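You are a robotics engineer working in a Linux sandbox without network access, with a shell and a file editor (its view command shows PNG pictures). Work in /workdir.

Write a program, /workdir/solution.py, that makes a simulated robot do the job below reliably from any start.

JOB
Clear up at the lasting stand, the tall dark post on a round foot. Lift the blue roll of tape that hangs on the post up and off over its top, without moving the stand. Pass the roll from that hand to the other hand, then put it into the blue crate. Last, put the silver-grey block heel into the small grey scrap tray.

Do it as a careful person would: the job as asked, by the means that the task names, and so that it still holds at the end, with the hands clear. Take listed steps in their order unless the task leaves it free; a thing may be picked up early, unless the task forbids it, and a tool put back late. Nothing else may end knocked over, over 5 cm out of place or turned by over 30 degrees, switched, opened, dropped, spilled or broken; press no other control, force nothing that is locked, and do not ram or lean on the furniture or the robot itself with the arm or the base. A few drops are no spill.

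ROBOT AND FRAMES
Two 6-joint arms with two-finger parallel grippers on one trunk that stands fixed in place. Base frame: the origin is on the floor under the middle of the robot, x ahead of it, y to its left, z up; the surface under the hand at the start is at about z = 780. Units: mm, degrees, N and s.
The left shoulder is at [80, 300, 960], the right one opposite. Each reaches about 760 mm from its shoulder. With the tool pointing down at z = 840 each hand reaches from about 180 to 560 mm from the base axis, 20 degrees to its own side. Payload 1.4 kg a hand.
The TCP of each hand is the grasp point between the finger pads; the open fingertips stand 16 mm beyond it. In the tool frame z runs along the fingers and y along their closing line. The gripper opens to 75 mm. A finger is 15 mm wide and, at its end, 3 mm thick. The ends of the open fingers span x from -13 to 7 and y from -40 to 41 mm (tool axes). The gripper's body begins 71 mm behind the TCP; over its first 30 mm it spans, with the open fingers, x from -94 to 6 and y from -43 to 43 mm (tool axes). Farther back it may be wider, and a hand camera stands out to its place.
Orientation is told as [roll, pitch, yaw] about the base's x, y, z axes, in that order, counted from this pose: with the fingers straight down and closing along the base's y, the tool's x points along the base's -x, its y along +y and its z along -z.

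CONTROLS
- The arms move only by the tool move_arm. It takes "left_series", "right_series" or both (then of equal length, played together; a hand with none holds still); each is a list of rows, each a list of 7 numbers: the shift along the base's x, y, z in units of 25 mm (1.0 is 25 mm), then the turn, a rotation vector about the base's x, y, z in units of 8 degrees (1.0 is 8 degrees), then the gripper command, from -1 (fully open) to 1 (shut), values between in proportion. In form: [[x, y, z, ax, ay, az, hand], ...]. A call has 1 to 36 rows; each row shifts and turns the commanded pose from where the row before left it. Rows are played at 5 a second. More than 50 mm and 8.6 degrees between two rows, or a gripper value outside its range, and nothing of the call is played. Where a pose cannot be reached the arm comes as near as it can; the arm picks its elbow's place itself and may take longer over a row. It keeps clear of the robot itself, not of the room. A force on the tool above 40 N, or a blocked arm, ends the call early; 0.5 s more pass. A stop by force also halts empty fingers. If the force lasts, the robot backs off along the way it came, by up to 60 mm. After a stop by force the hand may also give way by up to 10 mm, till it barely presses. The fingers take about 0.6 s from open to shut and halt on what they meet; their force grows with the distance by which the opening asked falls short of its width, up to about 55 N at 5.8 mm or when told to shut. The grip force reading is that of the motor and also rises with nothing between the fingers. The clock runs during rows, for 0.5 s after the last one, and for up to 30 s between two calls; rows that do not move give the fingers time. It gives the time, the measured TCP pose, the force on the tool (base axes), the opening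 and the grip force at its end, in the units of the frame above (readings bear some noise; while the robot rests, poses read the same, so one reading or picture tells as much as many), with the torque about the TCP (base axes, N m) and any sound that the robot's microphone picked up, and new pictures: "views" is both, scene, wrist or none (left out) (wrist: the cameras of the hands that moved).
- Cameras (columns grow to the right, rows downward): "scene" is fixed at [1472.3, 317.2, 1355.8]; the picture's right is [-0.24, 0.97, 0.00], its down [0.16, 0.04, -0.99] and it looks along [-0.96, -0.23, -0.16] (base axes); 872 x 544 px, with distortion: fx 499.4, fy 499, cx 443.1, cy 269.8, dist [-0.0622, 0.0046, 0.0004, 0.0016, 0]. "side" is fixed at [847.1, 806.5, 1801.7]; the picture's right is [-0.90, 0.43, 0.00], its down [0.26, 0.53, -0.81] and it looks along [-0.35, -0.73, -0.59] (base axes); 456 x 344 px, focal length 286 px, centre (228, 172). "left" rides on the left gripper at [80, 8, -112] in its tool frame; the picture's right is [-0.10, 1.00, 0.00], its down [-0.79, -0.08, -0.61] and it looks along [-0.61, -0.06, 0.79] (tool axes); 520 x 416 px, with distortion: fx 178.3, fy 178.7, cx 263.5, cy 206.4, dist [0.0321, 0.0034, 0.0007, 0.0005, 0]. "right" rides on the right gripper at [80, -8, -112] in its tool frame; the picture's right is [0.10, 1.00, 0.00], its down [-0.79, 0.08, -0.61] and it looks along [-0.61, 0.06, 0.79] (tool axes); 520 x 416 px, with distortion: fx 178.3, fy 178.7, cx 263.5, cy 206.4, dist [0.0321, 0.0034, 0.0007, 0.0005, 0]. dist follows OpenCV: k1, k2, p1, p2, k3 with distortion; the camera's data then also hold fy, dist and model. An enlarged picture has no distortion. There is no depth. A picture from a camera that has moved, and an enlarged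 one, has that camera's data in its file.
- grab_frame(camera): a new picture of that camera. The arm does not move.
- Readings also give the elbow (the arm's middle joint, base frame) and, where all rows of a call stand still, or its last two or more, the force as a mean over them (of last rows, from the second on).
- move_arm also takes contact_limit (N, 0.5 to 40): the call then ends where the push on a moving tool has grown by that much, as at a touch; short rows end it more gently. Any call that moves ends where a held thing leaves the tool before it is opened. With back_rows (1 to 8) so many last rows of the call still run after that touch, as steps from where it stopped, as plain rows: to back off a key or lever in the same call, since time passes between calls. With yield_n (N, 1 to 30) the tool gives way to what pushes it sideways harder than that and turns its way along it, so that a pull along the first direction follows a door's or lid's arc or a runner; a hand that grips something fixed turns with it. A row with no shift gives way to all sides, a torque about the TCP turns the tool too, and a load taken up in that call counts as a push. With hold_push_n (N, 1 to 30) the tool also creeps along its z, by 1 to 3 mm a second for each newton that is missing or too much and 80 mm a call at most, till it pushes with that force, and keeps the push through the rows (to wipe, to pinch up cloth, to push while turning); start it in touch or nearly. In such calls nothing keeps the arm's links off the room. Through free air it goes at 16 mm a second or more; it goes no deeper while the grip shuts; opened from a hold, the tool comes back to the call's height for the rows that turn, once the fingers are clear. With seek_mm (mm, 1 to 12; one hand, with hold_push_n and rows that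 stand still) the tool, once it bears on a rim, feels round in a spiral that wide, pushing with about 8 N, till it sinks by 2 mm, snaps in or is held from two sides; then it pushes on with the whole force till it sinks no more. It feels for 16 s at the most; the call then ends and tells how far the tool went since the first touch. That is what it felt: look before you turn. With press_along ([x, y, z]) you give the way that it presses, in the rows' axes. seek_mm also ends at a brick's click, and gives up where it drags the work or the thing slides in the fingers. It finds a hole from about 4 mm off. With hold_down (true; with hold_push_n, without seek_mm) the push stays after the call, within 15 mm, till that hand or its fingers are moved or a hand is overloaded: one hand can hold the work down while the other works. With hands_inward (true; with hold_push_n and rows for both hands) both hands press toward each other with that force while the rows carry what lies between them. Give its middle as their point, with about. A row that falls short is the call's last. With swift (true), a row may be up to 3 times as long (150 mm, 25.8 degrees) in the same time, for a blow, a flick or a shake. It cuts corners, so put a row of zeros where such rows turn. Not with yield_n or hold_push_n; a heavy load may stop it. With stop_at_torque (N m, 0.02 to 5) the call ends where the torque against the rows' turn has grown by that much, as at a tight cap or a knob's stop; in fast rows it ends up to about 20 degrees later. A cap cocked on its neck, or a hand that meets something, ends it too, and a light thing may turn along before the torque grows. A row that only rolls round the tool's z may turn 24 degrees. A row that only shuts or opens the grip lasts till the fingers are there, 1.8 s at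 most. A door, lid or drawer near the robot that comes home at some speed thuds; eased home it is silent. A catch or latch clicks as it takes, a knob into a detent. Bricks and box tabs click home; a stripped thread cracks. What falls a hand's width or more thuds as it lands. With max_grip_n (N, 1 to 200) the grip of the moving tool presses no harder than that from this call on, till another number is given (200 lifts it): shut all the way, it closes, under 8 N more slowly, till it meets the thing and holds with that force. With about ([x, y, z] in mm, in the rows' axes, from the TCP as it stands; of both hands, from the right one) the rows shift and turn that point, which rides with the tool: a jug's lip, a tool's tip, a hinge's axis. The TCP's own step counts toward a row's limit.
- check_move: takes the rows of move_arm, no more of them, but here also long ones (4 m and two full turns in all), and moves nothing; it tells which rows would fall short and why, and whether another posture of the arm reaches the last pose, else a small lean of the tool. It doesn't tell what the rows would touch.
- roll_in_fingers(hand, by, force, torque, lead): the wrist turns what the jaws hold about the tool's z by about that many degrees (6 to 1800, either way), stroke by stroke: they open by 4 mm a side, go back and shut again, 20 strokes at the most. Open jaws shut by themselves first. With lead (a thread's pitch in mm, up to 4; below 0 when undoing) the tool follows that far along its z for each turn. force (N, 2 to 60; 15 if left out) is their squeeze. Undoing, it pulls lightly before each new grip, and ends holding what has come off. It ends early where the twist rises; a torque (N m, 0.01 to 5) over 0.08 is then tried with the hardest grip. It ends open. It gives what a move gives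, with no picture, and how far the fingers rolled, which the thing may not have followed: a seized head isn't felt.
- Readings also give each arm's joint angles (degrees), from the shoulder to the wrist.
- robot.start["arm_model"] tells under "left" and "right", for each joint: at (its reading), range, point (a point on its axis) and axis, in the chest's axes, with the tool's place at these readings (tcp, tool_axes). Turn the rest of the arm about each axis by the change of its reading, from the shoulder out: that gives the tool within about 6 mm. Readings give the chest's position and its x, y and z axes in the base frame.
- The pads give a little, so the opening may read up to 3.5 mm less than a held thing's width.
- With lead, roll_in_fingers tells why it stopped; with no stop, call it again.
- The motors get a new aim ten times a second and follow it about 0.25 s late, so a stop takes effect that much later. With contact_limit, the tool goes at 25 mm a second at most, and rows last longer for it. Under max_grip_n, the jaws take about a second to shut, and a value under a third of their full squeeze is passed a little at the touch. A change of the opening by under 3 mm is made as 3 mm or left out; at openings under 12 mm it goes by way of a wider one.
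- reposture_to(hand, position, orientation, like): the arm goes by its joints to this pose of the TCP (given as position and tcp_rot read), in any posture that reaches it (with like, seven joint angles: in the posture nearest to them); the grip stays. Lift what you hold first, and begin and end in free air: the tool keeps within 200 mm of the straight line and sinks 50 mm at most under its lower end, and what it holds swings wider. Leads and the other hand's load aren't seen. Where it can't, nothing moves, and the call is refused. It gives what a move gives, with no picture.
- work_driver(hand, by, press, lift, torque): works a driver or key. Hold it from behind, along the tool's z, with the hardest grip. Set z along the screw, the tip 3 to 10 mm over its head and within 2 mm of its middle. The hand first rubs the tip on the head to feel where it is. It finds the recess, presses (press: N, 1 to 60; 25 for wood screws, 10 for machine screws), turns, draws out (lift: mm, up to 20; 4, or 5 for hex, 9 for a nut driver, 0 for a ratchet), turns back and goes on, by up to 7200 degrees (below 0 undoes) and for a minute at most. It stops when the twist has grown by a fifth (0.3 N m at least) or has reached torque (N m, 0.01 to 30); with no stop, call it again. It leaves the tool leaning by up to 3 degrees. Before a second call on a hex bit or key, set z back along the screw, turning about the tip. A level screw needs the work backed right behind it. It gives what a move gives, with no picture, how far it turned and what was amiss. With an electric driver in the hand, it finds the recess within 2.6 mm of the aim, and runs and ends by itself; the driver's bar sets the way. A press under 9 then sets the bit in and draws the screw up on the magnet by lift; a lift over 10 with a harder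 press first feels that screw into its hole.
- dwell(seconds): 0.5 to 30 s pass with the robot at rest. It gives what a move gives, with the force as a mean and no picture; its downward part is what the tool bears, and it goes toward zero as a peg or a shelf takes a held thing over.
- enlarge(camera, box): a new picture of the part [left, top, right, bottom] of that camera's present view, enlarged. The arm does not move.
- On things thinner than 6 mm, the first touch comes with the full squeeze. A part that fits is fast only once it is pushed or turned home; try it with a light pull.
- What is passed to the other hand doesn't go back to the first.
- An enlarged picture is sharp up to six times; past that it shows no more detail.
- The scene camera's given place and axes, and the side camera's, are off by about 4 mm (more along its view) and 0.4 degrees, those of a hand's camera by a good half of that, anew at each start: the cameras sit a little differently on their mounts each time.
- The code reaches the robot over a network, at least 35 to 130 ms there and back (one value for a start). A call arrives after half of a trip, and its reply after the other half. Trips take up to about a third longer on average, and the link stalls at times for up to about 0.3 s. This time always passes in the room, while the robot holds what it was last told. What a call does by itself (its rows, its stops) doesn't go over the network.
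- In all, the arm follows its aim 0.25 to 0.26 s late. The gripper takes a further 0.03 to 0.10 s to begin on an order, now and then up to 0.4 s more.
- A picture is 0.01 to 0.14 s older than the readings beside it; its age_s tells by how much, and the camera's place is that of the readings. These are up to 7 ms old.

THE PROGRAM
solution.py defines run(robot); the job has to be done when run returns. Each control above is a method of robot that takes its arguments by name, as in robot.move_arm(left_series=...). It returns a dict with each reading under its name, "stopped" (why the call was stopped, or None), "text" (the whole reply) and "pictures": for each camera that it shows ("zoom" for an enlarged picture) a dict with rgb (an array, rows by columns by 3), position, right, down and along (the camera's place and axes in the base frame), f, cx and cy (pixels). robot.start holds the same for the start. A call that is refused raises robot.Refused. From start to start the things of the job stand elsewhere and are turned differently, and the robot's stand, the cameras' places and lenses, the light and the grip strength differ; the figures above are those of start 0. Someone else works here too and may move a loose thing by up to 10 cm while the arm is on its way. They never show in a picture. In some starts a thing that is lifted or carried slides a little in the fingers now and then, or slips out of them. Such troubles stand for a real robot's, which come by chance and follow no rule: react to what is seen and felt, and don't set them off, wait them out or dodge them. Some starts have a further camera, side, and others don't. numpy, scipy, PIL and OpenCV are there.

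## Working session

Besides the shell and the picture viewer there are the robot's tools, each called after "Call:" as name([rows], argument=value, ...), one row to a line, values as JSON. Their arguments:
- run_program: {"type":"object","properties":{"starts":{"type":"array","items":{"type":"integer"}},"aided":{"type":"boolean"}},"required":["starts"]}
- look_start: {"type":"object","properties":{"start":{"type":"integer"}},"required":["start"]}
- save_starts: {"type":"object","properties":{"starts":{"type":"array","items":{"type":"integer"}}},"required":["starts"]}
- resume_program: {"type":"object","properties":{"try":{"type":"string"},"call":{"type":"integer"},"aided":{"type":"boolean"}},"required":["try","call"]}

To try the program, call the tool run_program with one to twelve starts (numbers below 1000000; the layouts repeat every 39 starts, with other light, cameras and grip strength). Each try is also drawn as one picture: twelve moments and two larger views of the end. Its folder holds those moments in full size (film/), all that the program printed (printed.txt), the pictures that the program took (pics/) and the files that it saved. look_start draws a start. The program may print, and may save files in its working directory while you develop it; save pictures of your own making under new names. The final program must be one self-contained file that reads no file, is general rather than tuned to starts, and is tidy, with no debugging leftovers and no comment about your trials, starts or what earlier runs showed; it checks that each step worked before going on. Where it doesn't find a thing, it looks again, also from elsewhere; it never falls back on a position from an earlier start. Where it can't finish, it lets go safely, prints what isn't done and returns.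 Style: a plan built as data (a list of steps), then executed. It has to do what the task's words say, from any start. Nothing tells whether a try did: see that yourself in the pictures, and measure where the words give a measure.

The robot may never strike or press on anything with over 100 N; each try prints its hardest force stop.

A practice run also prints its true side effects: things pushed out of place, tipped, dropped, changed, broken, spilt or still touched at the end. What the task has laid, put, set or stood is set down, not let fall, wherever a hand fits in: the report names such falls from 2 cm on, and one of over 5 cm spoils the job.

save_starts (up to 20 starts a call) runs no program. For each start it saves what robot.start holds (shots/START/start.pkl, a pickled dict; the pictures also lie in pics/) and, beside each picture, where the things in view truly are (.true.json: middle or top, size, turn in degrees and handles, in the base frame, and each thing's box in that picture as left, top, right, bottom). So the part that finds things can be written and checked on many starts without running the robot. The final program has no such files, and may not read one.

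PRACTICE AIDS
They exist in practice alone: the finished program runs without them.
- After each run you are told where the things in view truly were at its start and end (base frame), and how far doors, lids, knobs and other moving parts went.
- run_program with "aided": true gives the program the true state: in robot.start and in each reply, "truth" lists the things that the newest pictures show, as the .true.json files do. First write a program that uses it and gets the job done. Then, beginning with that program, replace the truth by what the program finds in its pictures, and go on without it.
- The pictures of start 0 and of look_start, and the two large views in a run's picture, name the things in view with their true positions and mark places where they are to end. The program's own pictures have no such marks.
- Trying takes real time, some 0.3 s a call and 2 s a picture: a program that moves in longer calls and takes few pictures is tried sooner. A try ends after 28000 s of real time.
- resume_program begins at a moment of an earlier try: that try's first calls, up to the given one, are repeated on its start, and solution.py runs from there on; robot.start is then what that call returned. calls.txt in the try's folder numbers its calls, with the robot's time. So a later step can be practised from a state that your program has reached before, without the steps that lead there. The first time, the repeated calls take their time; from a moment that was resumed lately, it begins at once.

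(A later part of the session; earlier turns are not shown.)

Call:
run_program(starts=[601,604,607,610,613,616,619,622,12345,23456,34567,45678])

```text
start 601: the program ran to its end; ended at 240 s after 134 calls; force stops 0; side effects: none; picture: runs/029_start601/film.png
truly, at the start (base frame, mm): masking tape middle [513.0, -341.0, 1235.0], turned -92.0 degrees; last crate middle [590.0, 250.0, 865.0], turned 0.0 degrees; block heel middle [493.0, -236.0, 816.0], turned -32.0 degrees; scrap tray middle [561.0, -19.0, 800.0], turned 86.0 degrees; lasting stand middle [511.0, -345.0, 1015.0], turned -90.0 degrees; staple carton flap middle [449.0, 545.0, 782.0], turned to 86.0 degrees (shut 0.0, open 88.0); insole board offcut middle [548.0, 23.0, 785.0], turned 152.0 degrees; staple carton middle [505.0, 581.0, 791.0], turned -147.0 degrees; magazine cover middle [495.0, 623.0, 799.0], slid to 0.0 (shut 0.0, open 105.0); insole board offcut middle [542.0, -57.0, 785.0], turned 134.0 degrees; air coupler middle [392.0, 671.0, 800.0], turned 99.0 degrees; safety foot middle [612.0, 672.0, 796.0], slid to -0.0 (shut 0.0, open 5.0); stapler trigger middle [536.0, 693.0, 800.0], turned to -0.0 degrees (shut 0.0, open 24.0); two-strap shoe last middle [720.0, 650.0, 832.0], turned 77.0 degrees; sponge middle [550.0, -610.0, 796.0]; stand wing screw middle [536.0, -315.0, 1235.0], turned to 0.4 degrees (shut 0.0, open 180.0)
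truly, at the end (base frame, mm): masking tape middle [623.0, 225.0, 796.0], turned 24.0 degrees; last crate middle [590.0, 250.0, 865.0], turned 0.0 degrees; block heel middle [568.0, -6.0, 811.0], turned -1.0 degrees; scrap tray middle [561.0, -19.0, 800.0], turned 85.0 degrees; lasting stand middle [511.0, -345.0, 1015.0], turned -90.0 degrees; stand wing screw middle [536.0, -315.0, 1235.0], turned to 0.4 degrees (shut 0.0, open 180.0); stand pin middle [511.0, -345.0, 1268.0], turned to 0.5 degrees (shut 0.0, open 360.0); staple carton flap middle [449.0, 545.0, 782.0], turned to 86.0 degrees (shut 0.0, open 88.0); staple strip middle [498.0, 567.0, 784.0], turned -147.0 degrees; staple strip middle [486.0, 580.0, 784.0], turned -147.0 degrees; staple carton middle [505.0, 581.0, 791.0], turned -147.0 degrees; insole board offcut middle [542.0, -57.0, 785.0], turned 134.0 degrees; insole board offcut middle [548.0, 23.0, 785.0], turned 152.0 degrees; magazine cover middle [495.0, 623.0, 799.0], slid to 0.0 (shut 0.0, open 105.0); air coupler middle [392.0, 671.0, 800.0], turned 99.0 degrees
truly, parts that move: staple carton flap turns from 0 (shut) to 88 (open) degrees: 86 at the start, 86 to 86 on the way, 86 at the end; magazine cover slides from 0 (shut) to 105 (open) mm: 0 at the start, 0 to 0 on the way, 0 at the end; safety foot slides from 0 (shut) to 5 (open) mm: -0 at the start, -0 to -0 on the way, -0 at the end; stapler trigger turns from 0 (shut) to 24 (open) degrees: -0 at the start, -0 to -0 on the way, -0 at the end; stand wing screw turns from 0 (shut) to 180 (open) degrees: 0.4 at the start, 0.3 to 0.4 on the way, 0.4 at the end; stand pin turns from 0 (shut) to 360 (open) degrees: 0.5 at the start, 0.5 to 0.5 on the way, 0.5 at the end
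Done: the roll is in the crate and the heel in the tray.

start 604: the program ran to its end; ended at 243 s after 139 calls; force stops 0; side effects: none; picture: runs/029_start604/film.png
truly, at the start (base frame, mm): masking tape middle [513.0, -391.0, 1235.0], turned -92.0 degrees; last crate middle [590.0, 200.0, 865.0], turned 0.0 degrees; block heel middle [493.0, -286.0, 816.0], turned -32.0 degrees; scrap tray middle [390.0, -134.0, 800.0], turned -92.0 degrees; lasting stand middle [511.0, -395.0, 1015.0], turned -90.0 degrees; insole board offcut middle [404.0, -175.0, 785.0], turned -25.0 degrees; insole board offcut middle [376.0, -134.0, 785.0], turned -10.0 degrees; insole board offcut middle [407.0, -95.0, 785.0], turned -43.0 degrees; staple carton middle [505.0, 531.0, 791.0], turned -147.0 degrees; stand wing screw middle [536.0, -365.0, 1235.0], turned to 0.4 degrees (shut 0.0, open 180.0); magazine cover middle [495.0, 573.0, 799.0], slid to 0.0 (shut 0.0, open 105.0); sponge middle [550.0, -660.0, 796.0]; stand pin middle [511.0, -395.0, 1268.0], turned to 0.5 degrees (shut 0.0, open 360.0); air coupler middle [392.0, 621.0, 800.0], turned 99.0 degrees
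truly, at the end (base frame, mm): masking tape middle [587.0, 178.0, 796.0], turned 1.0 degrees; last crate middle [590.0, 200.0, 865.0], turned 0.0 degrees; block heel middle [398.0, -128.0, 811.0], turned -76.0 degrees; scrap tray middle [390.0, -134.0, 800.0], turned -92.0 degrees; lasting stand middle [511.0, -395.0, 1015.0], turned -90.0 degrees; insole board offcut middle [404.0, -175.0, 785.0], turned -25.0 degrees; insole board offcut middle [376.0, -133.0, 785.0], turned -10.0 degrees; stand wing screw middle [536.0, -365.0, 1235.0], turned to 0.4 degrees (shut 0.0, open 180.0); insole board offcut middle [407.0, -95.0, 785.0], turned -43.0 degrees; stand pin middle [511.0, -395.0, 1268.0], turned to 0.5 degrees (shut 0.0, open 360.0); staple carton flap middle [449.0, 495.0, 782.0], turned to 86.0 degrees (shut 0.0, open 88.0); staple strip middle [498.0, 517.0, 784.0], turned -147.0 degrees; staple strip middle [486.0, 530.0, 784.0], turned -147.0 degrees; staple carton middle [505.0, 531.0, 791.0], turned -147.0 degrees; magazine cover middle [495.0, 573.0, 799.0], slid to 0.0 (shut 0.0, open 105.0); air coupler middle [392.0, 621.0, 800.0], turned 99.0 degrees
truly, parts that move: stand wing screw turns from 0 (shut) to 180 (open) degrees: 0.4 at the start, 0.3 to 0.4 on the way, 0.4 at the end; magazine cover slides from 0 (shut) to 105 (open) mm: 0 at the start, 0 to 0 on the way, 0 at the end; stand pin turns from 0 (shut) to 360 (open) degrees: 0.5 at the start, 0.5 to 0.5 on the way, 0.5 at the end; staple carton flap turns from 0 (shut) to 88 (open) degrees: 86 at the start, 86 to 86 on the way, 86 at the end; safety foot slides from 0 (shut) to 5 (open) mm: -0 at the start, -0 to -0 on the way, -0 at the end
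Done: the roll is in the crate and the heel in the tray.

start 607: the program ran to its end; ended at 262 s after 146 calls; force stops 0; side effects: none; picture: runs/029_start607/film.png
truly, at the start (base frame, mm): masking tape middle [513.0, -341.0, 1235.0], turned -92.0 degrees; last crate middle [590.0, 250.0, 865.0], turned 0.0 degrees; block heel middle [493.0, -236.0, 816.0], turned -32.0 degrees; scrap tray middle [460.0, 7.0, 800.0], turned 31.0 degrees; lasting stand middle [511.0, -345.0, 1015.0], turned -90.0 degrees; staple carton flap middle [449.0, 545.0, 782.0], turned to 86.0 degrees (shut 0.0, open 88.0); insole board offcut middle [486.0, 41.0, 785.0], turned 98.0 degrees; staple carton middle [505.0, 581.0, 791.0], turned -147.0 degrees; insole board offcut middle [467.0, -5.0, 785.0], turned 113.0 degrees; insole board offcut middle [418.0, 0.0, 785.0], turned 80.0 degrees; magazine cover middle [495.0, 623.0, 799.0], slid to 0.0 (shut 0.0, open 105.0); air coupler middle [392.0, 671.0, 800.0], turned 99.0 degrees; stapler trigger middle [536.0, 693.0, 800.0], turned to -0.0 degrees (shut 0.0, open 24.0); two-strap shoe last middle [720.0, 650.0, 832.0], turned 77.0 degrees; sponge middle [550.0, -610.0, 796.0]; stand wing screw middle [536.0, -315.0, 1235.0], turned to 0.4 degrees (shut 0.0, open 180.0)
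truly, at the end (base frame, mm): masking tape middle [617.0, 259.0, 796.0], turned 40.0 degrees; last crate middle [590.0, 250.0, 865.0], turned 0.0 degrees; block heel middle [458.0, 10.0, 812.0], turned 107.0 degrees; scrap tray middle [460.0, 7.0, 800.0], turned 31.0 degrees; lasting stand middle [511.0, -345.0, 1015.0], turned -90.0 degrees; stand wing screw middle [536.0, -315.0, 1235.0], turned to 0.3 degrees (shut 0.0, open 180.0); stand pin middle [511.0, -345.0, 1268.0], turned to 0.5 degrees (shut 0.0, open 360.0); staple carton flap middle [449.0, 545.0, 782.0], turned to 86.0 degrees (shut 0.0, open 88.0); insole board offcut middle [418.0, 0.0, 785.0], turned 80.0 degrees; insole board offcut middle [487.0, 41.0, 785.0], turned 98.0 degrees; insole board offcut middle [467.0, -5.0, 785.0], turned 113.0 degrees; staple strip middle [498.0, 567.0, 784.0], turned -147.0 degrees; staple strip middle [486.0, 580.0, 784.0], turned -147.0 degrees; staple carton middle [505.0, 581.0, 791.0], turned -147.0 degrees; magazine cover middle [495.0, 623.0, 799.0], slid to 0.0 (shut 0.0, open 105.0); air coupler middle [392.0, 671.0, 800.0], turned 99.0 degrees
truly, parts that move: staple carton flap turns from 0 (shut) to 88 (open) degrees: 86 at the start, 86 to 86 on the way, 86 at the end; magazine cover slides from 0 (shut) to 105 (open) mm: 0 at the start, 0 to 0 on the way, 0 at the end; stapler trigger turns from 0 (shut) to 24 (open) degrees: -0 at the start, -0 to -0 on the way, -0 at the end; stand wing screw turns from 0 (shut) to 180 (open) degrees: 0.4 at the start, 0.3 to 0.4 on the way, 0.3 at the end; stand pin turns from 0 (shut) to 360 (open) degrees: 0.5 at the start, 0.5 to 0.5 on the way, 0.5 at the end
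Done: the roll is in the crate and the heel in the tray.

start 610: the program ran to its end; ended at 242 s after 138 calls; force stops 0; side effects: none; picture: runs/029_start610/film.png
truly, at the start (base frame, mm): masking tape middle [513.0, -341.0, 1235.0], turned -92.0 degrees; last crate middle [590.0, 250.0, 865.0], turned 0.0 degrees; block heel middle [493.0, -236.0, 816.0], turned -32.0 degrees; scrap tray middle [456.0, -36.0, 800.0], turned 75.0 degrees; lasting stand middle [511.0, -345.0, 1015.0], turned -90.0 degrees; staple carton flap middle [449.0, 545.0, 782.0], turned to 86.0 degrees (shut 0.0, open 88.0); insole board offcut middle [430.0, -70.0, 785.0], turned 123.0 degrees; staple carton middle [505.0, 581.0, 791.0], turned -147.0 degrees; insole board offcut middle [451.0, 7.0, 785.0], turned 141.0 degrees; insole board offcut middle [470.0, -40.0, 785.0], turned 156.0 degrees; magazine cover middle [495.0, 623.0, 799.0], slid to 0.0 (shut 0.0, open 105.0); air coupler middle [392.0, 671.0, 800.0], turned 99.0 degrees; stapler trigger middle [536.0, 693.0, 800.0], turned to -0.0 degrees (shut 0.0, open 24.0); sponge middle [550.0, -610.0, 796.0]; two-strap shoe last middle [720.0, 650.0, 832.0], turned 77.0 degrees; stand wing screw middle [536.0, -315.0, 1235.0], turned to 0.4 degrees (shut 0.0, open 180.0)
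truly, at the end (base frame, mm): masking tape middle [599.0, 227.0, 796.0], turned -2.0 degrees; last crate middle [590.0, 250.0, 865.0], turned 0.0 degrees; block heel middle [459.0, -31.0, 812.0], turned -8.0 degrees; scrap tray middle [456.0, -36.0, 800.0], turned 75.0 degrees; lasting stand middle [511.0, -345.0, 1015.0], turned -90.0 degrees; stand wing screw middle [536.0, -315.0, 1235.0], turned to 0.3 degrees (shut 0.0, open 180.0); stand pin middle [511.0, -345.0, 1268.0], turned to 0.5 degrees (shut 0.0, open 360.0); insole board offcut middle [430.0, -70.0, 785.0], turned 123.0 degrees; staple carton flap middle [449.0, 545.0, 782.0], turned to 86.0 degrees (shut 0.0, open 88.0); insole board offcut middle [470.0, -40.0, 785.0], turned 156.0 degrees; insole board offcut middle [452.0, 7.0, 785.0], turned 141.0 degrees; staple strip middle [498.0, 567.0, 784.0], turned -147.0 degrees; staple strip middle [486.0, 580.0, 784.0], turned -147.0 degrees; staple carton middle [505.0, 581.0, 791.0], turned -147.0 degrees; magazine cover middle [495.0, 623.0, 799.0], slid to 0.0 (shut 0.0, open 105.0); air coupler middle [392.0, 671.0, 800.0], turned 99.0 degrees
truly, parts that move: staple carton flap turns from 0 (shut) to 88 (open) degrees: 86 at the start, 86 to 86 on the way, 86 at the end; magazine cover slides from 0 (shut) to 105 (open) mm: 0 at the start, 0 to 0 on the way, 0 at the end; stapler trigger turns from 0 (shut) to 24 (open) degrees: -0 at the start, -0 to -0 on the way, -0 at the end; stand wing screw turns from 0 (shut) to 180 (open) degrees: 0.4 at the start, 0.3 to 0.4 on the way, 0.3 at the end; stand pin turns from 0 (shut) to 360 (open) degrees: 0.5 at the start, 0.5 to 0.5 on the way, 0.5 at the end
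Done: the roll is in the crate and the heel in the tray.

start 613: the program ran to its end; ended at 245 s after 139 calls; force stops 0; side effects: none; picture: runs/029_start613/film.png
truly, at the start (base frame, mm): masking tape middle [613.0, -341.0, 1235.0], turned -92.0 degrees; last crate middle [690.0, 250.0, 865.0], turned 0.0 degrees; block heel middle [593.0, -236.0, 816.0], turned -32.0 degrees; scrap tray middle [574.0, -23.0, 800.0], turned 16.0 degrees; lasting stand middle [611.0, -345.0, 1015.0], turned -90.0 degrees; insole board offcut middle [578.0, -36.0, 785.0], turned 98.0 degrees; staple carton flap middle [549.0, 545.0, 782.0], turned to 86.0 degrees (shut 0.0, open 88.0); insole board offcut middle [608.0, 4.0, 785.0], turned 83.0 degrees; sponge middle [650.0, -610.0, 796.0]; stand wing screw middle [636.0, -315.0, 1235.0], turned to 0.4 degrees (shut 0.0, open 180.0); staple carton middle [605.0, 581.0, 791.0], turned -147.0 degrees; air coupler middle [492.0, 671.0, 800.0], turned 99.0 degrees; stand pin middle [611.0, -345.0, 1268.0], turned to 0.5 degrees (shut 0.0, open 360.0); magazine cover middle [595.0, 623.0, 799.0], slid to 0.0 (shut 0.0, open 105.0); cement brush middle [510.0, -710.0, 788.0], turned 86.0 degrees
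truly, at the end (base frame, mm): masking tape middle [702.0, 253.0, 796.0], turned 30.0 degrees; last crate middle [690.0, 250.0, 865.0], turned 0.0 degrees; block heel middle [577.0, -20.0, 812.0], turned 63.0 degrees; scrap tray middle [574.0, -23.0, 800.0], turned 16.0 degrees; lasting stand middle [611.0, -345.0, 1015.0], turned -90.0 degrees; stand wing screw middle [636.0, -315.0, 1235.0], turned to 0.4 degrees (shut 0.0, open 180.0); stand pin middle [611.0, -345.0, 1268.0], turned to 0.5 degrees (shut 0.0, open 360.0); staple carton flap middle [549.0, 545.0, 782.0], turned to 86.0 degrees (shut 0.0, open 88.0); insole board offcut middle [532.0, -19.0, 785.0], turned 65.0 degrees; insole board offcut middle [578.0, -36.0, 785.0], turned 98.0 degrees; staple strip middle [586.0, 580.0, 784.0], turned -147.0 degrees
truly, parts that move: staple carton flap turns from 0 (shut) to 88 (open) degrees: 86 at the start, 86 to 86 on the way, 86 at the end; stand wing screw turns from 0 (shut) to 180 (open) degrees: 0.4 at the start, 0.4 to 0.4 on the way, 0.4 at the end; stand pin turns from 0 (shut) to 360 (open) degrees: 0.5 at the start, 0.5 to 0.5 on the way, 0.5 at the end; magazine cover slides from 0 (shut) to 105 (open) mm: 0 at the start, 0 to 0 on the way, 0 at the end
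Done: the roll is in the crate and the heel in the tray.

start 616: the program ran to its end; ended at 249 s after 143 calls; force stops 0; side effects: none; picture: runs/029_start616/film.png
truly, at the start (base frame, mm): masking tape middle [563.0, -341.0, 1235.0], turned -92.0 degrees; last crate middle [640.0, 250.0, 865.0], turned 0.0 degrees; block heel middle [543.0, -236.0, 816.0], turned -32.0 degrees; scrap tray middle [608.0, -105.0, 800.0], turned 7.0 degrees; lasting stand middle [561.0, -345.0, 1015.0], turned -90.0 degrees; staple carton flap middle [499.0, 545.0, 782.0], turned to 86.0 degrees (shut 0.0, open 88.0); insole board offcut middle [567.0, -94.0, 785.0], turned 56.0 degrees; staple strip middle [548.0, 567.0, 784.0], turned -147.0 degrees; insole board offcut middle [610.0, -119.0, 785.0], turned 89.0 degrees; staple strip middle [536.0, 580.0, 784.0], turned -147.0 degrees; staple carton middle [555.0, 581.0, 791.0], turned -147.0 degrees; magazine cover middle [545.0, 623.0, 799.0], slid to 0.0 (shut 0.0, open 105.0); sponge middle [600.0, -610.0, 796.0]; air coupler middle [442.0, 671.0, 800.0], turned 99.0 degrees; stand wing screw middle [586.0, -315.0, 1235.0], turned to 0.4 degrees (shut 0.0, open 180.0); stapler trigger middle [586.0, 693.0, 800.0], turned to -0.0 degrees (shut 0.0, open 24.0)
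truly, at the end (base frame, mm): masking tape middle [664.0, 227.0, 796.0], turned -15.0 degrees; last crate middle [640.0, 250.0, 865.0], turned 0.0 degrees; block heel middle [594.0, -111.0, 811.0], turned 60.0 degrees; scrap tray middle [608.0, -105.0, 800.0], turned 7.0 degrees; lasting stand middle [561.0, -345.0, 1015.0], turned -90.0 degrees; stand wing screw middle [586.0, -315.0, 1235.0], turned to 0.4 degrees (shut 0.0, open 180.0); stand pin middle [561.0, -345.0, 1268.0], turned to 0.5 degrees (shut 0.0, open 360.0); staple carton flap middle [499.0, 545.0, 782.0], turned to 86.0 degrees (shut 0.0, open 88.0); insole board offcut middle [567.0, -94.0, 785.0], turned 56.0 degrees; insole board offcut middle [610.0, -119.0, 785.0], turned 89.0 degrees; staple carton middle [555.0, 581.0, 791.0], turned -147.0 degrees; air coupler middle [442.0, 671.0, 800.0], turned 99.0 degrees
truly, parts that move: staple carton flap turns from 0 (shut) to 88 (open) degrees: 86 at the start, 86 to 86 on the way, 86 at the end; magazine cover slides from 0 (shut) to 105 (open) mm: 0 at the start, 0 to 0 on the way, 0 at the end; stand wing screw turns from 0 (shut) to 180 (open) degrees: 0.4 at the start, 0.3 to 0.4 on the way, 0.4 at the end; stapler trigger turns from 0 (shut) to 24 (open) degrees: -0 at the start, -0 to -0 on the way, -0 at the end; stand pin turns from 0 (shut) to 360 (open) degrees: 0.5 at the start, 0.5 to 0.5 on the way, 0.5 at the end
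put the heel into the tray: the heel isn't where it was
Done: the roll is in the crate and the heel in the tray.

start 619: the program ran to its end; ended at 250 s after 135 calls; force stops 0; side effects: none; picture: runs/029_start619/film.png
truly, at the start (base frame, mm): masking tape middle [563.0, -391.0, 1235.0], turned -92.0 degrees; last crate middle [640.0, 200.0, 865.0], turned 0.0 degrees; block heel middle [543.0, -286.0, 816.0], turned -32.0 degrees; scrap tray middle [542.0, -106.0, 800.0], turned -105.0 degrees; lasting stand middle [561.0, -395.0, 1015.0], turned -90.0 degrees; insole board offcut middle [547.0, -149.0, 785.0], turned -38.0 degrees; insole board offcut middle [528.0, -102.0, 785.0], turned -23.0 degrees; staple carton flap middle [499.0, 495.0, 782.0], turned to 86.0 degrees (shut 0.0, open 88.0); insole board offcut middle [568.0, -72.0, 785.0], turned -56.0 degrees; staple strip middle [536.0, 530.0, 784.0], turned -147.0 degrees; staple carton middle [555.0, 531.0, 791.0], turned -147.0 degrees; air coupler middle [442.0, 621.0, 800.0], turned 99.0 degrees; magazine cover middle [545.0, 573.0, 799.0], slid to 0.0 (shut 0.0, open 105.0); stand wing screw middle [586.0, -365.0, 1235.0], turned to 0.4 degrees (shut 0.0, open 180.0); sponge middle [600.0, -660.0, 796.0]; stand pin middle [561.0, -395.0, 1268.0], turned to 0.5 degrees (shut 0.0, open 360.0)
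truly, at the end (base frame, mm): masking tape middle [666.0, 217.0, 796.0], turned 25.0 degrees; last crate middle [640.0, 200.0, 865.0], turned 0.0 degrees; block heel middle [549.0, -103.0, 811.0], turned -11.0 degrees; scrap tray middle [542.0, -106.0, 800.0], turned -105.0 degrees; lasting stand middle [561.0, -395.0, 1015.0], turned -90.0 degrees; stand wing screw middle [586.0, -365.0, 1235.0], turned to 0.3 degrees (shut 0.0, open 180.0); insole board offcut middle [547.0, -149.0, 785.0], turned -38.0 degrees; staple carton flap middle [499.0, 495.0, 782.0], turned to 86.0 degrees (shut 0.0, open 88.0); stand pin middle [561.0, -395.0, 1268.0], turned to 0.5 degrees (shut 0.0, open 360.0); insole board offcut middle [528.0, -102.0, 785.0], turned -23.0 degrees; staple strip middle [548.0, 517.0, 784.0], turned -147.0 degrees; staple strip middle [536.0, 530.0, 784.0], turned -147.0 degrees; insole board offcut middle [568.0, -72.0, 785.0], turned -56.0 degrees; staple carton middle [555.0, 531.0, 791.0], turned -147.0 degrees; magazine cover middle [545.0, 573.0, 799.0], slid to 0.0 (shut 0.0, open 105.0)
truly, parts that move: staple carton flap turns from 0 (shut) to 88 (open) degrees: 86 at the start, 86 to 86 on the way, 86 at the end; magazine cover slides from 0 (shut) to 105 (open) mm: 0 at the start, 0 to 0 on the way, 0 at the end; stand wing screw turns from 0 (shut) to 180 (open) degrees: 0.4 at the start, 0.3 to 0.4 on the way, 0.3 at the end; stand pin turns from 0 (shut) to 360 (open) degrees: 0.5 at the start, 0.5 to 0.5 on the way, 0.5 at the end; safety foot slides from 0 (shut) to 5 (open) mm: -0 at the start, -0 to -0 on the way, -0 at the end
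Done: the roll is in the crate and the heel in the tray.

start 622: the program ran to its end; ended at 236 s after 136 calls; force stops 0; side effects: none; picture: runs/029_start622/film.png
truly, at the start (base frame, mm): masking tape middle [563.0, -391.0, 1235.0], turned -92.0 degrees; last crate middle [640.0, 200.0, 865.0], turned 0.0 degrees; block heel middle [543.0, -286.0, 816.0], turned -32.0 degrees; scrap tray middle [588.0, -132.0, 800.0], turned -165.0 degrees; lasting stand middle [561.0, -395.0, 1015.0], turned -90.0 degrees; insole board offcut middle [553.0, -158.0, 785.0], turned -99.0 degrees; insole board offcut middle [584.0, -118.0, 785.0], turned -84.0 degrees; staple carton flap middle [499.0, 495.0, 782.0], turned to 86.0 degrees (shut 0.0, open 88.0); staple strip middle [536.0, 530.0, 784.0], turned -147.0 degrees; staple carton middle [555.0, 531.0, 791.0], turned -147.0 degrees; air coupler middle [442.0, 621.0, 800.0], turned 99.0 degrees; magazine cover middle [545.0, 573.0, 799.0], slid to 0.0 (shut 0.0, open 105.0); stand wing screw middle [586.0, -365.0, 1235.0], turned to 0.4 degrees (shut 0.0, open 180.0); sponge middle [600.0, -660.0, 796.0]; stand pin middle [561.0, -395.0, 1268.0], turned to 0.5 degrees (shut 0.0, open 360.0)
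truly, at the end (base frame, mm): masking tape middle [654.0, 180.0, 796.0], turned -20.0 degrees; last crate middle [640.0, 200.0, 865.0], turned 0.0 degrees; block heel middle [576.0, -132.0, 812.0], turned -42.0 degrees; scrap tray middle [588.0, -132.0, 800.0], turned -166.0 degrees; lasting stand middle [561.0, -395.0, 1015.0], turned -90.0 degrees; staple carton flap middle [499.0, 495.0, 782.0], turned to 86.0 degrees (shut 0.0, open 88.0); stand wing screw middle [586.0, -365.0, 1235.0], turned to 0.4 degrees (shut 0.0, open 180.0); insole board offcut middle [555.0, -158.0, 785.0], turned -93.0 degrees; stand pin middle [561.0, -395.0, 1268.0], turned to 0.5 degrees (shut 0.0, open 360.0); staple strip middle [548.0, 517.0, 784.0], turned -147.0 degrees; staple strip middle [536.0, 530.0, 784.0], turned -147.0 degrees; insole board offcut middle [584.0, -118.0, 785.0], turned -84.0 degrees; staple carton middle [555.0, 531.0, 791.0], turned -147.0 degrees; air coupler middle [442.0, 621.0, 800.0], turned 99.0 degrees; magazine cover middle [545.0, 573.0, 799.0], slid to 0.0 (shut 0.0, open 105.0); insole board offcut middle [630.0, -137.0, 785.0], turned -117.0 degrees
truly, parts that move: staple carton flap turns from 0 (shut) to 88 (open) degrees: 86 at the start, 86 to 86 on the way, 86 at the end; magazine cover slides from 0 (shut) to 105 (open) mm: 0 at the start, 0 to 0 on the way, 0 at the end; stand wing screw turns from 0 (shut) to 180 (open) degrees: 0.4 at the start, 0.3 to 0.4 on the way, 0.4 at the end; stand pin turns from 0 (shut) to 360 (open) degrees: 0.5 at the start, 0.5 to 0.5 on the way, 0.5 at the end
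Done: the roll is in the crate and the heel in the tray.

start 12345: the program ran to its end; ended at 241 s after 140 calls; force stops 0; side effects: none; picture: runs/029_start12345/film.png
truly, at the start (base frame, mm): masking tape middle [513.0, -341.0, 1235.0], turned -92.0 degrees; last crate middle [590.0, 250.0, 865.0], turned 0.0 degrees; block heel middle [493.0, -236.0, 816.0], turned -32.0 degrees; scrap tray middle [537.0, -40.0, 800.0], turned 162.0 degrees; lasting stand middle [511.0, -345.0, 1015.0], turned -90.0 degrees; staple carton flap middle [449.0, 545.0, 782.0], turned to 86.0 degrees (shut 0.0, open 88.0); staple carton middle [505.0, 581.0, 791.0], turned -147.0 degrees; insole board offcut middle [494.0, -42.0, 785.0], turned -132.0 degrees; magazine cover middle [495.0, 623.0, 799.0], slid to 0.0 (shut 0.0, open 105.0); insole board offcut middle [541.0, -27.0, 785.0], turned -117.0 degrees; air coupler middle [392.0, 671.0, 800.0], turned 99.0 degrees; sponge middle [550.0, -610.0, 796.0]; stapler trigger middle [536.0, 693.0, 800.0], turned to -0.0 degrees (shut 0.0, open 24.0); two-strap shoe last middle [720.0, 650.0, 832.0], turned 77.0 degrees; stand wing screw middle [536.0, -315.0, 1235.0], turned to 0.4 degrees (shut 0.0, open 180.0); air stapler middle [507.0, 694.0, 801.0], turned 99.0 degrees
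truly, at the end (base frame, mm): masking tape middle [596.0, 226.0, 796.0], turned 0.0 degrees; last crate middle [590.0, 250.0, 865.0], turned 0.0 degrees; block heel middle [541.0, -37.0, 812.0], turned 63.0 degrees; scrap tray middle [537.0, -40.0, 800.0], turned 161.0 degrees; lasting stand middle [511.0, -345.0, 1015.0], turned -90.0 degrees; stand wing screw middle [536.0, -315.0, 1235.0], turned to 0.3 degrees (shut 0.0, open 180.0); stand pin middle [511.0, -345.0, 1268.0], turned to 0.5 degrees (shut 0.0, open 360.0); staple carton flap middle [449.0, 545.0, 782.0], turned to 86.0 degrees (shut 0.0, open 88.0); insole board offcut middle [494.0, -42.0, 785.0], turned -132.0 degrees; staple strip middle [498.0, 567.0, 784.0], turned -147.0 degrees; staple strip middle [486.0, 580.0, 784.0], turned -147.0 degrees; staple carton middle [505.0, 581.0, 791.0], turned -147.0 degrees; insole board offcut middle [569.0, -67.0, 785.0], turned -150.0 degrees; magazine cover middle [495.0, 623.0, 799.0], slid to 0.0 (shut 0.0, open 105.0); air coupler middle [392.0, 671.0, 800.0], turned 99.0 degrees; sponge middle [550.0, -610.0, 796.0]
truly, parts that move: staple carton flap turns from 0 (shut) to 88 (open) degrees: 86 at the start, 86 to 86 on the way, 86 at the end; magazine cover slides from 0 (shut) to 105 (open) mm: 0 at the start, 0 to 0 on the way, 0 at the end; stapler trigger turns from 0 (shut) to 24 (open) degrees: -0 at the start, -0 to -0 on the way, -0 at the end; stand wing screw turns from 0 (shut) to 180 (open) degrees: 0.4 at the start, 0.3 to 0.4 on the way, 0.3 at the end; stand pin turns from 0 (shut) to 360 (open) degrees: 0.5 at the start, 0.5 to 0.5 on the way, 0.5 at the end
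Done: the roll is in the crate and the heel in the tray.

start 23456: the program ran to its end; ended at 259 s after 148 calls; force stops 0; side effects: none; picture: runs/029_start23456/film.png
truly, at the start (base frame, mm): masking tape middle [513.0, -341.0, 1235.0], turned -92.0 degrees; last crate middle [590.0, 250.0, 865.0], turned 0.0 degrees; block heel middle [493.0, -236.0, 816.0], turned -32.0 degrees; scrap tray middle [516.0, -19.0, 800.0], turned -16.0 degrees; lasting stand middle [511.0, -345.0, 1015.0], turned -90.0 degrees; staple carton flap middle [449.0, 545.0, 782.0], turned to 86.0 degrees (shut 0.0, open 88.0); staple carton middle [505.0, 581.0, 791.0], turned -147.0 degrees; insole board offcut middle [482.0, 7.0, 785.0], turned 33.0 degrees; insole board offcut middle [559.0, -15.0, 785.0], turned 51.0 degrees; magazine cover middle [495.0, 623.0, 799.0], slid to 0.0 (shut 0.0, open 105.0); insole board offcut middle [512.0, -33.0, 785.0], turned 66.0 degrees; air coupler middle [392.0, 671.0, 800.0], turned 99.0 degrees; sponge middle [550.0, -610.0, 796.0]; two-strap shoe last middle [720.0, 650.0, 832.0], turned 77.0 degrees; stand wing screw middle [536.0, -315.0, 1235.0], turned to 0.4 degrees (shut 0.0, open 180.0); air stapler middle [507.0, 694.0, 801.0], turned 99.0 degrees
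truly, at the end (base frame, mm): masking tape middle [595.0, 259.0, 796.0], turned 2.0 degrees; last crate middle [590.0, 250.0, 865.0], turned 0.0 degrees; block heel middle [517.0, -12.0, 811.0], turned 72.0 degrees; scrap tray middle [516.0, -19.0, 800.0], turned -16.0 degrees; lasting stand middle [511.0, -345.0, 1015.0], turned -90.0 degrees; stand wing screw middle [536.0, -315.0, 1235.0], turned to 0.4 degrees (shut 0.0, open 180.0); stand pin middle [511.0, -345.0, 1268.0], turned to 0.5 degrees (shut 0.0, open 360.0); staple carton flap middle [449.0, 545.0, 782.0], turned to 86.0 degrees (shut 0.0, open 88.0); staple strip middle [498.0, 567.0, 784.0], turned -147.0 degrees; staple strip middle [486.0, 580.0, 784.0], turned -147.0 degrees; insole board offcut middle [512.0, -32.0, 785.0], turned 66.0 degrees; insole board offcut middle [482.0, 7.0, 785.0], turned 33.0 degrees; staple carton middle [505.0, 581.0, 791.0], turned -147.0 degrees; magazine cover middle [495.0, 623.0, 799.0], slid to 0.0 (shut 0.0, open 105.0); insole board offcut middle [559.0, -14.0, 785.0], turned 51.0 degrees; air coupler middle [392.0, 671.0, 800.0], turned 99.0 degrees
truly, parts that move: staple carton flap turns from 0 (shut) to 88 (open) degrees: 86 at the start, 86 to 86 on the way, 86 at the end; magazine cover slides from 0 (shut) to 105 (open) mm: 0 at the start, 0 to 0 on the way, 0 at the end; stand wing screw turns from 0 (shut) to 180 (open) degrees: 0.4 at the start, 0.4 to 0.4 on the way, 0.4 at the end; stand pin turns from 0 (shut) to 360 (open) degrees: 0.5 at the start, 0.5 to 0.5 on the way, 0.5 at the end
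put the heel into the tray: the heel isn't where it was
Done: the roll is in the crate and the heel in the tray.

start 34567: the program ran to its end; ended at 245 s after 136 calls; force stops 0; side effects: none; picture: runs/029_start34567/film.png
truly, at the start (base frame, mm): masking tape middle [513.0, -341.0, 1235.0], turned -92.0 degrees; last crate middle [590.0, 250.0, 865.0], turned 0.0 degrees; block heel middle [493.0, -236.0, 816.0], turned -32.0 degrees; scrap tray middle [472.0, -49.0, 800.0], turned -104.0 degrees; lasting stand middle [511.0, -345.0, 1015.0], turned -90.0 degrees; staple carton flap middle [449.0, 545.0, 782.0], turned to 86.0 degrees (shut 0.0, open 88.0); insole board offcut middle [478.0, -92.0, 785.0], turned -37.0 degrees; staple carton middle [505.0, 581.0, 791.0], turned -147.0 degrees; insole board offcut middle [458.0, -46.0, 785.0], turned -22.0 degrees; insole board offcut middle [497.0, -15.0, 785.0], turned -55.0 degrees; magazine cover middle [495.0, 623.0, 799.0], slid to 0.0 (shut 0.0, open 105.0); air coupler middle [392.0, 671.0, 800.0], turned 99.0 degrees; stapler trigger middle [536.0, 693.0, 800.0], turned to -0.0 degrees (shut 0.0, open 24.0); two-strap shoe last middle [720.0, 650.0, 832.0], turned 77.0 degrees; sponge middle [550.0, -610.0, 796.0]; stand wing screw middle [536.0, -315.0, 1235.0], turned to 0.4 degrees (shut 0.0, open 180.0)
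truly, at the end (base frame, mm): masking tape middle [584.0, 234.0, 796.0], turned -16.0 degrees; last crate middle [590.0, 250.0, 865.0], turned 0.0 degrees; block heel middle [479.0, -43.0, 811.0], turned -3.0 degrees; scrap tray middle [472.0, -49.0, 800.0], turned -104.0 degrees; lasting stand middle [511.0, -345.0, 1015.0], turned -90.0 degrees; stand wing screw middle [536.0, -315.0, 1235.0], turned to 0.4 degrees (shut 0.0, open 180.0); stand pin middle [511.0, -345.0, 1268.0], turned to 0.5 degrees (shut 0.0, open 360.0); insole board offcut middle [478.0, -92.0, 785.0], turned -37.0 degrees; staple carton flap middle [449.0, 545.0, 782.0], turned to 86.0 degrees (shut 0.0, open 88.0); insole board offcut middle [458.0, -46.0, 785.0], turned -22.0 degrees; staple strip middle [498.0, 567.0, 784.0], turned -147.0 degrees; staple strip middle [486.0, 580.0, 784.0], turned -147.0 degrees; staple carton middle [505.0, 581.0, 791.0], turned -147.0 degrees; insole board offcut middle [497.0, -14.0, 785.0], turned -54.0 degrees; magazine cover middle [495.0, 623.0, 799.0], slid to 0.0 (shut 0.0, open 105.0); air coupler middle [392.0, 671.0, 800.0], turned 99.0 degrees
truly, parts that move: staple carton flap turns from 0 (shut) to 88 (open) degrees: 86 at the start, 86 to 86 on the way, 86 at the end; magazine cover slides from 0 (shut) to 105 (open) mm: 0 at the start, 0 to 0 on the way, 0 at the end; stapler trigger turns from 0 (shut) to 24 (open) degrees: -0 at the start, -0 to -0 on the way, -0 at the end; stand wing screw turns from 0 (shut) to 180 (open) degrees: 0.4 at the start, 0.3 to 0.4 on the way, 0.4 at the end; stand pin turns from 0 (shut) to 360 (open) degrees: 0.5 at the start, 0.5 to 0.5 on the way, 0.5 at the end
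Done: the roll is in the crate and the heel in the tray.

start 45678: the program ran to its end; ended at 247 s after 135 calls; force stops 0; side effects: none; picture: runs/029_start45678/film.png
truly, at the start (base frame, mm): masking tape middle [563.0, -241.0, 1235.0], turned -92.0 degrees; last crate middle [640.0, 350.0, 865.0], turned 0.0 degrees; block heel middle [543.0, -136.0, 816.0], turned -32.0 degrees; scrap tray middle [501.0, 83.0, 800.0], turned -155.0 degrees; lasting stand middle [561.0, -245.0, 1015.0], turned -90.0 degrees; insole board offcut middle [495.0, 96.0, 785.0], turned -73.0 degrees; sponge middle [600.0, -510.0, 796.0]; insole board offcut middle [471.0, 52.0, 785.0], turned -88.0 degrees; cement brush middle [460.0, -610.0, 788.0], turned 86.0 degrees; cement pot middle [590.0, -630.0, 808.0], turned -90.0 degrees; stand wing screw middle [586.0, -215.0, 1235.0], turned to 0.4 degrees (shut 0.0, open 180.0); staple carton flap middle [499.0, 645.0, 782.0], turned to 86.0 degrees (shut 0.0, open 88.0); stand pin middle [561.0, -245.0, 1268.0], turned to 0.5 degrees (shut 0.0, open 360.0)
truly, at the end (base frame, mm): masking tape middle [668.0, 351.0, 796.0], turned 31.0 degrees; last crate middle [640.0, 350.0, 865.0], turned 0.0 degrees; block heel middle [507.0, 88.0, 812.0], turned 80.0 degrees; scrap tray middle [501.0, 83.0, 800.0], turned -155.0 degrees; lasting stand middle [561.0, -245.0, 1015.0], turned -90.0 degrees; stand pin middle [561.0, -245.0, 1268.0], turned to 0.5 degrees (shut 0.0, open 360.0); insole board offcut middle [494.0, 96.0, 785.0], turned -73.0 degrees; stand wing screw middle [586.0, -215.0, 1235.0], turned to 0.2 degrees (shut 0.0, open 180.0); insole board offcut middle [471.0, 52.0, 785.0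], turned -88.0 degrees; insole board offcut middle [543.0, 85.0, 785.0], turned -106.0 degrees; sponge middle [600.0, -510.0, 796.0]; cement brush middle [460.0, -610.0, 788.0], turned 86.0 degrees
truly, parts that move: stand wing screw turns from 0 (shut) to 180 (open) degrees: 0.4 at the start, 0.2 to 0.4 on the way, 0.2 at the end; staple carton flap turns from 0 (shut) to 88 (open) degrees: 86 at the start, 86 to 86 on the way, 86 at the end; stand pin turns from 0 (shut) to 360 (open) degrees: 0.5 at the start, 0.5 to 0.5 on the way, 0.5 at the end; magazine cover slides from 0 (shut) to 105 (open) mm: 0 at the start, 0 to 0 on the way, 0 at the end; stapler trigger turns from 0 (shut) to 24 (open) degrees: -0 at the start, -0 to -0 on the way, -0 at the end
Done: the roll is in the crate and the heel in the tray.
```

View /workdir/runs/029_start616/film.png

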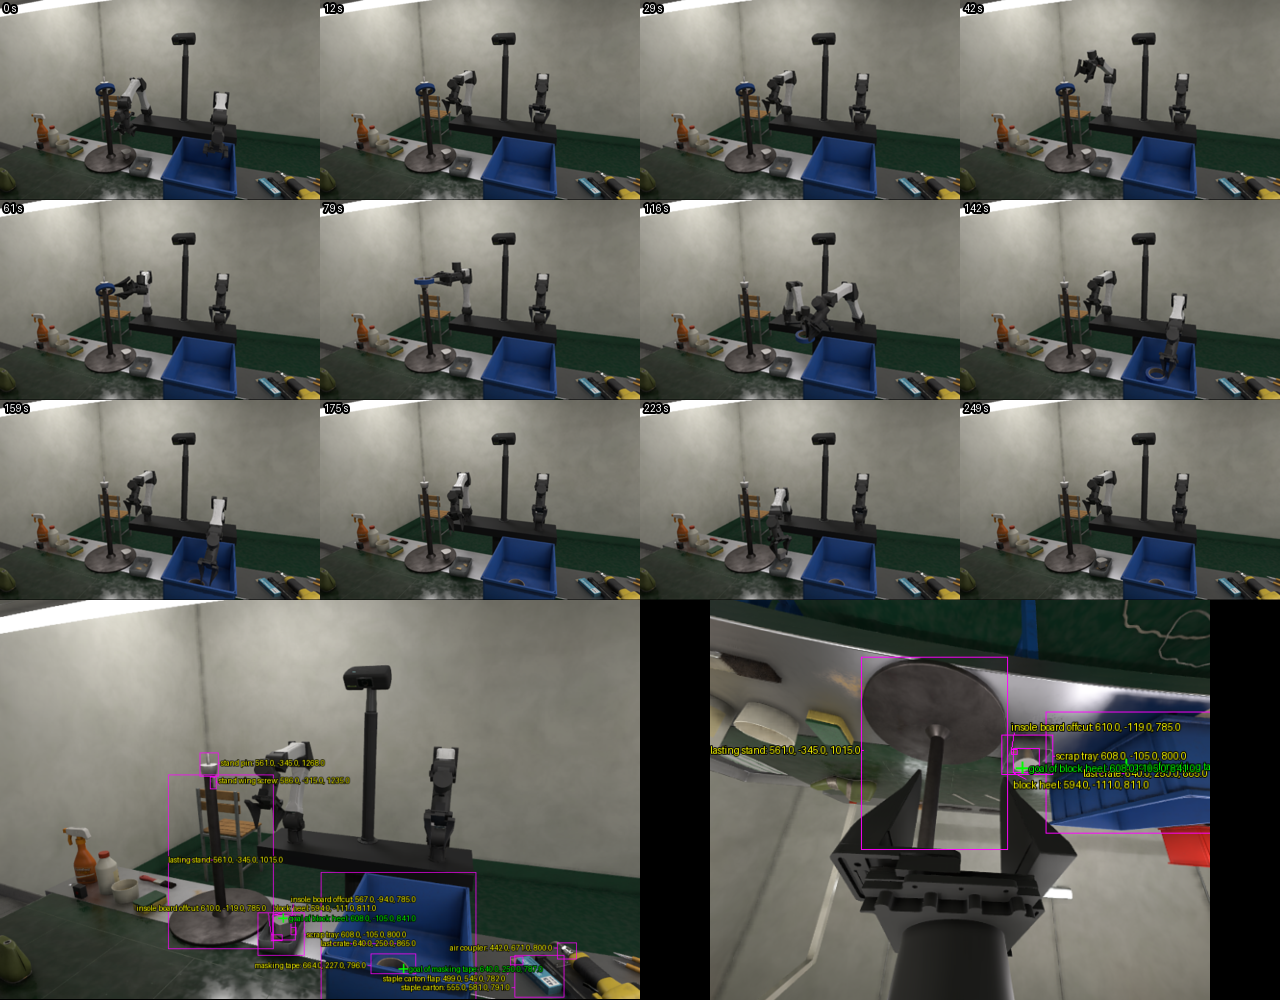

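```bash
cd /workdir; md5sum solution.py dev/old5/final.py; tail -14 solution.py; grep -c "SABOTAGE\|pickle" solution.py
```

```text
9f1a0339ba1a2766212183b6868b2ec0  solution.py
9f1a0339ba1a2766212183b6868b2ec0  dev/old5/final.py
                job.regroup()
    return False


def run(robot):
    job = Job(robot)
    for index, step in enumerate(PLAN):
        if not carry_out(job, step):
            for arm in job.arms.values():
                carry_out(job, Step(f"free the {arm.side} hand", Job.put_aside, (arm,)), 3)
                carry_out(job, Step(f"take the {arm.side} hand clear", Job.travel, (arm, FOLDED)), 2)
            print("Not done:", "; ".join(left.text for left in PLAN[index:]))
            return
    print("Done: the roll is in the crate and the heel in the tray.")
0
```

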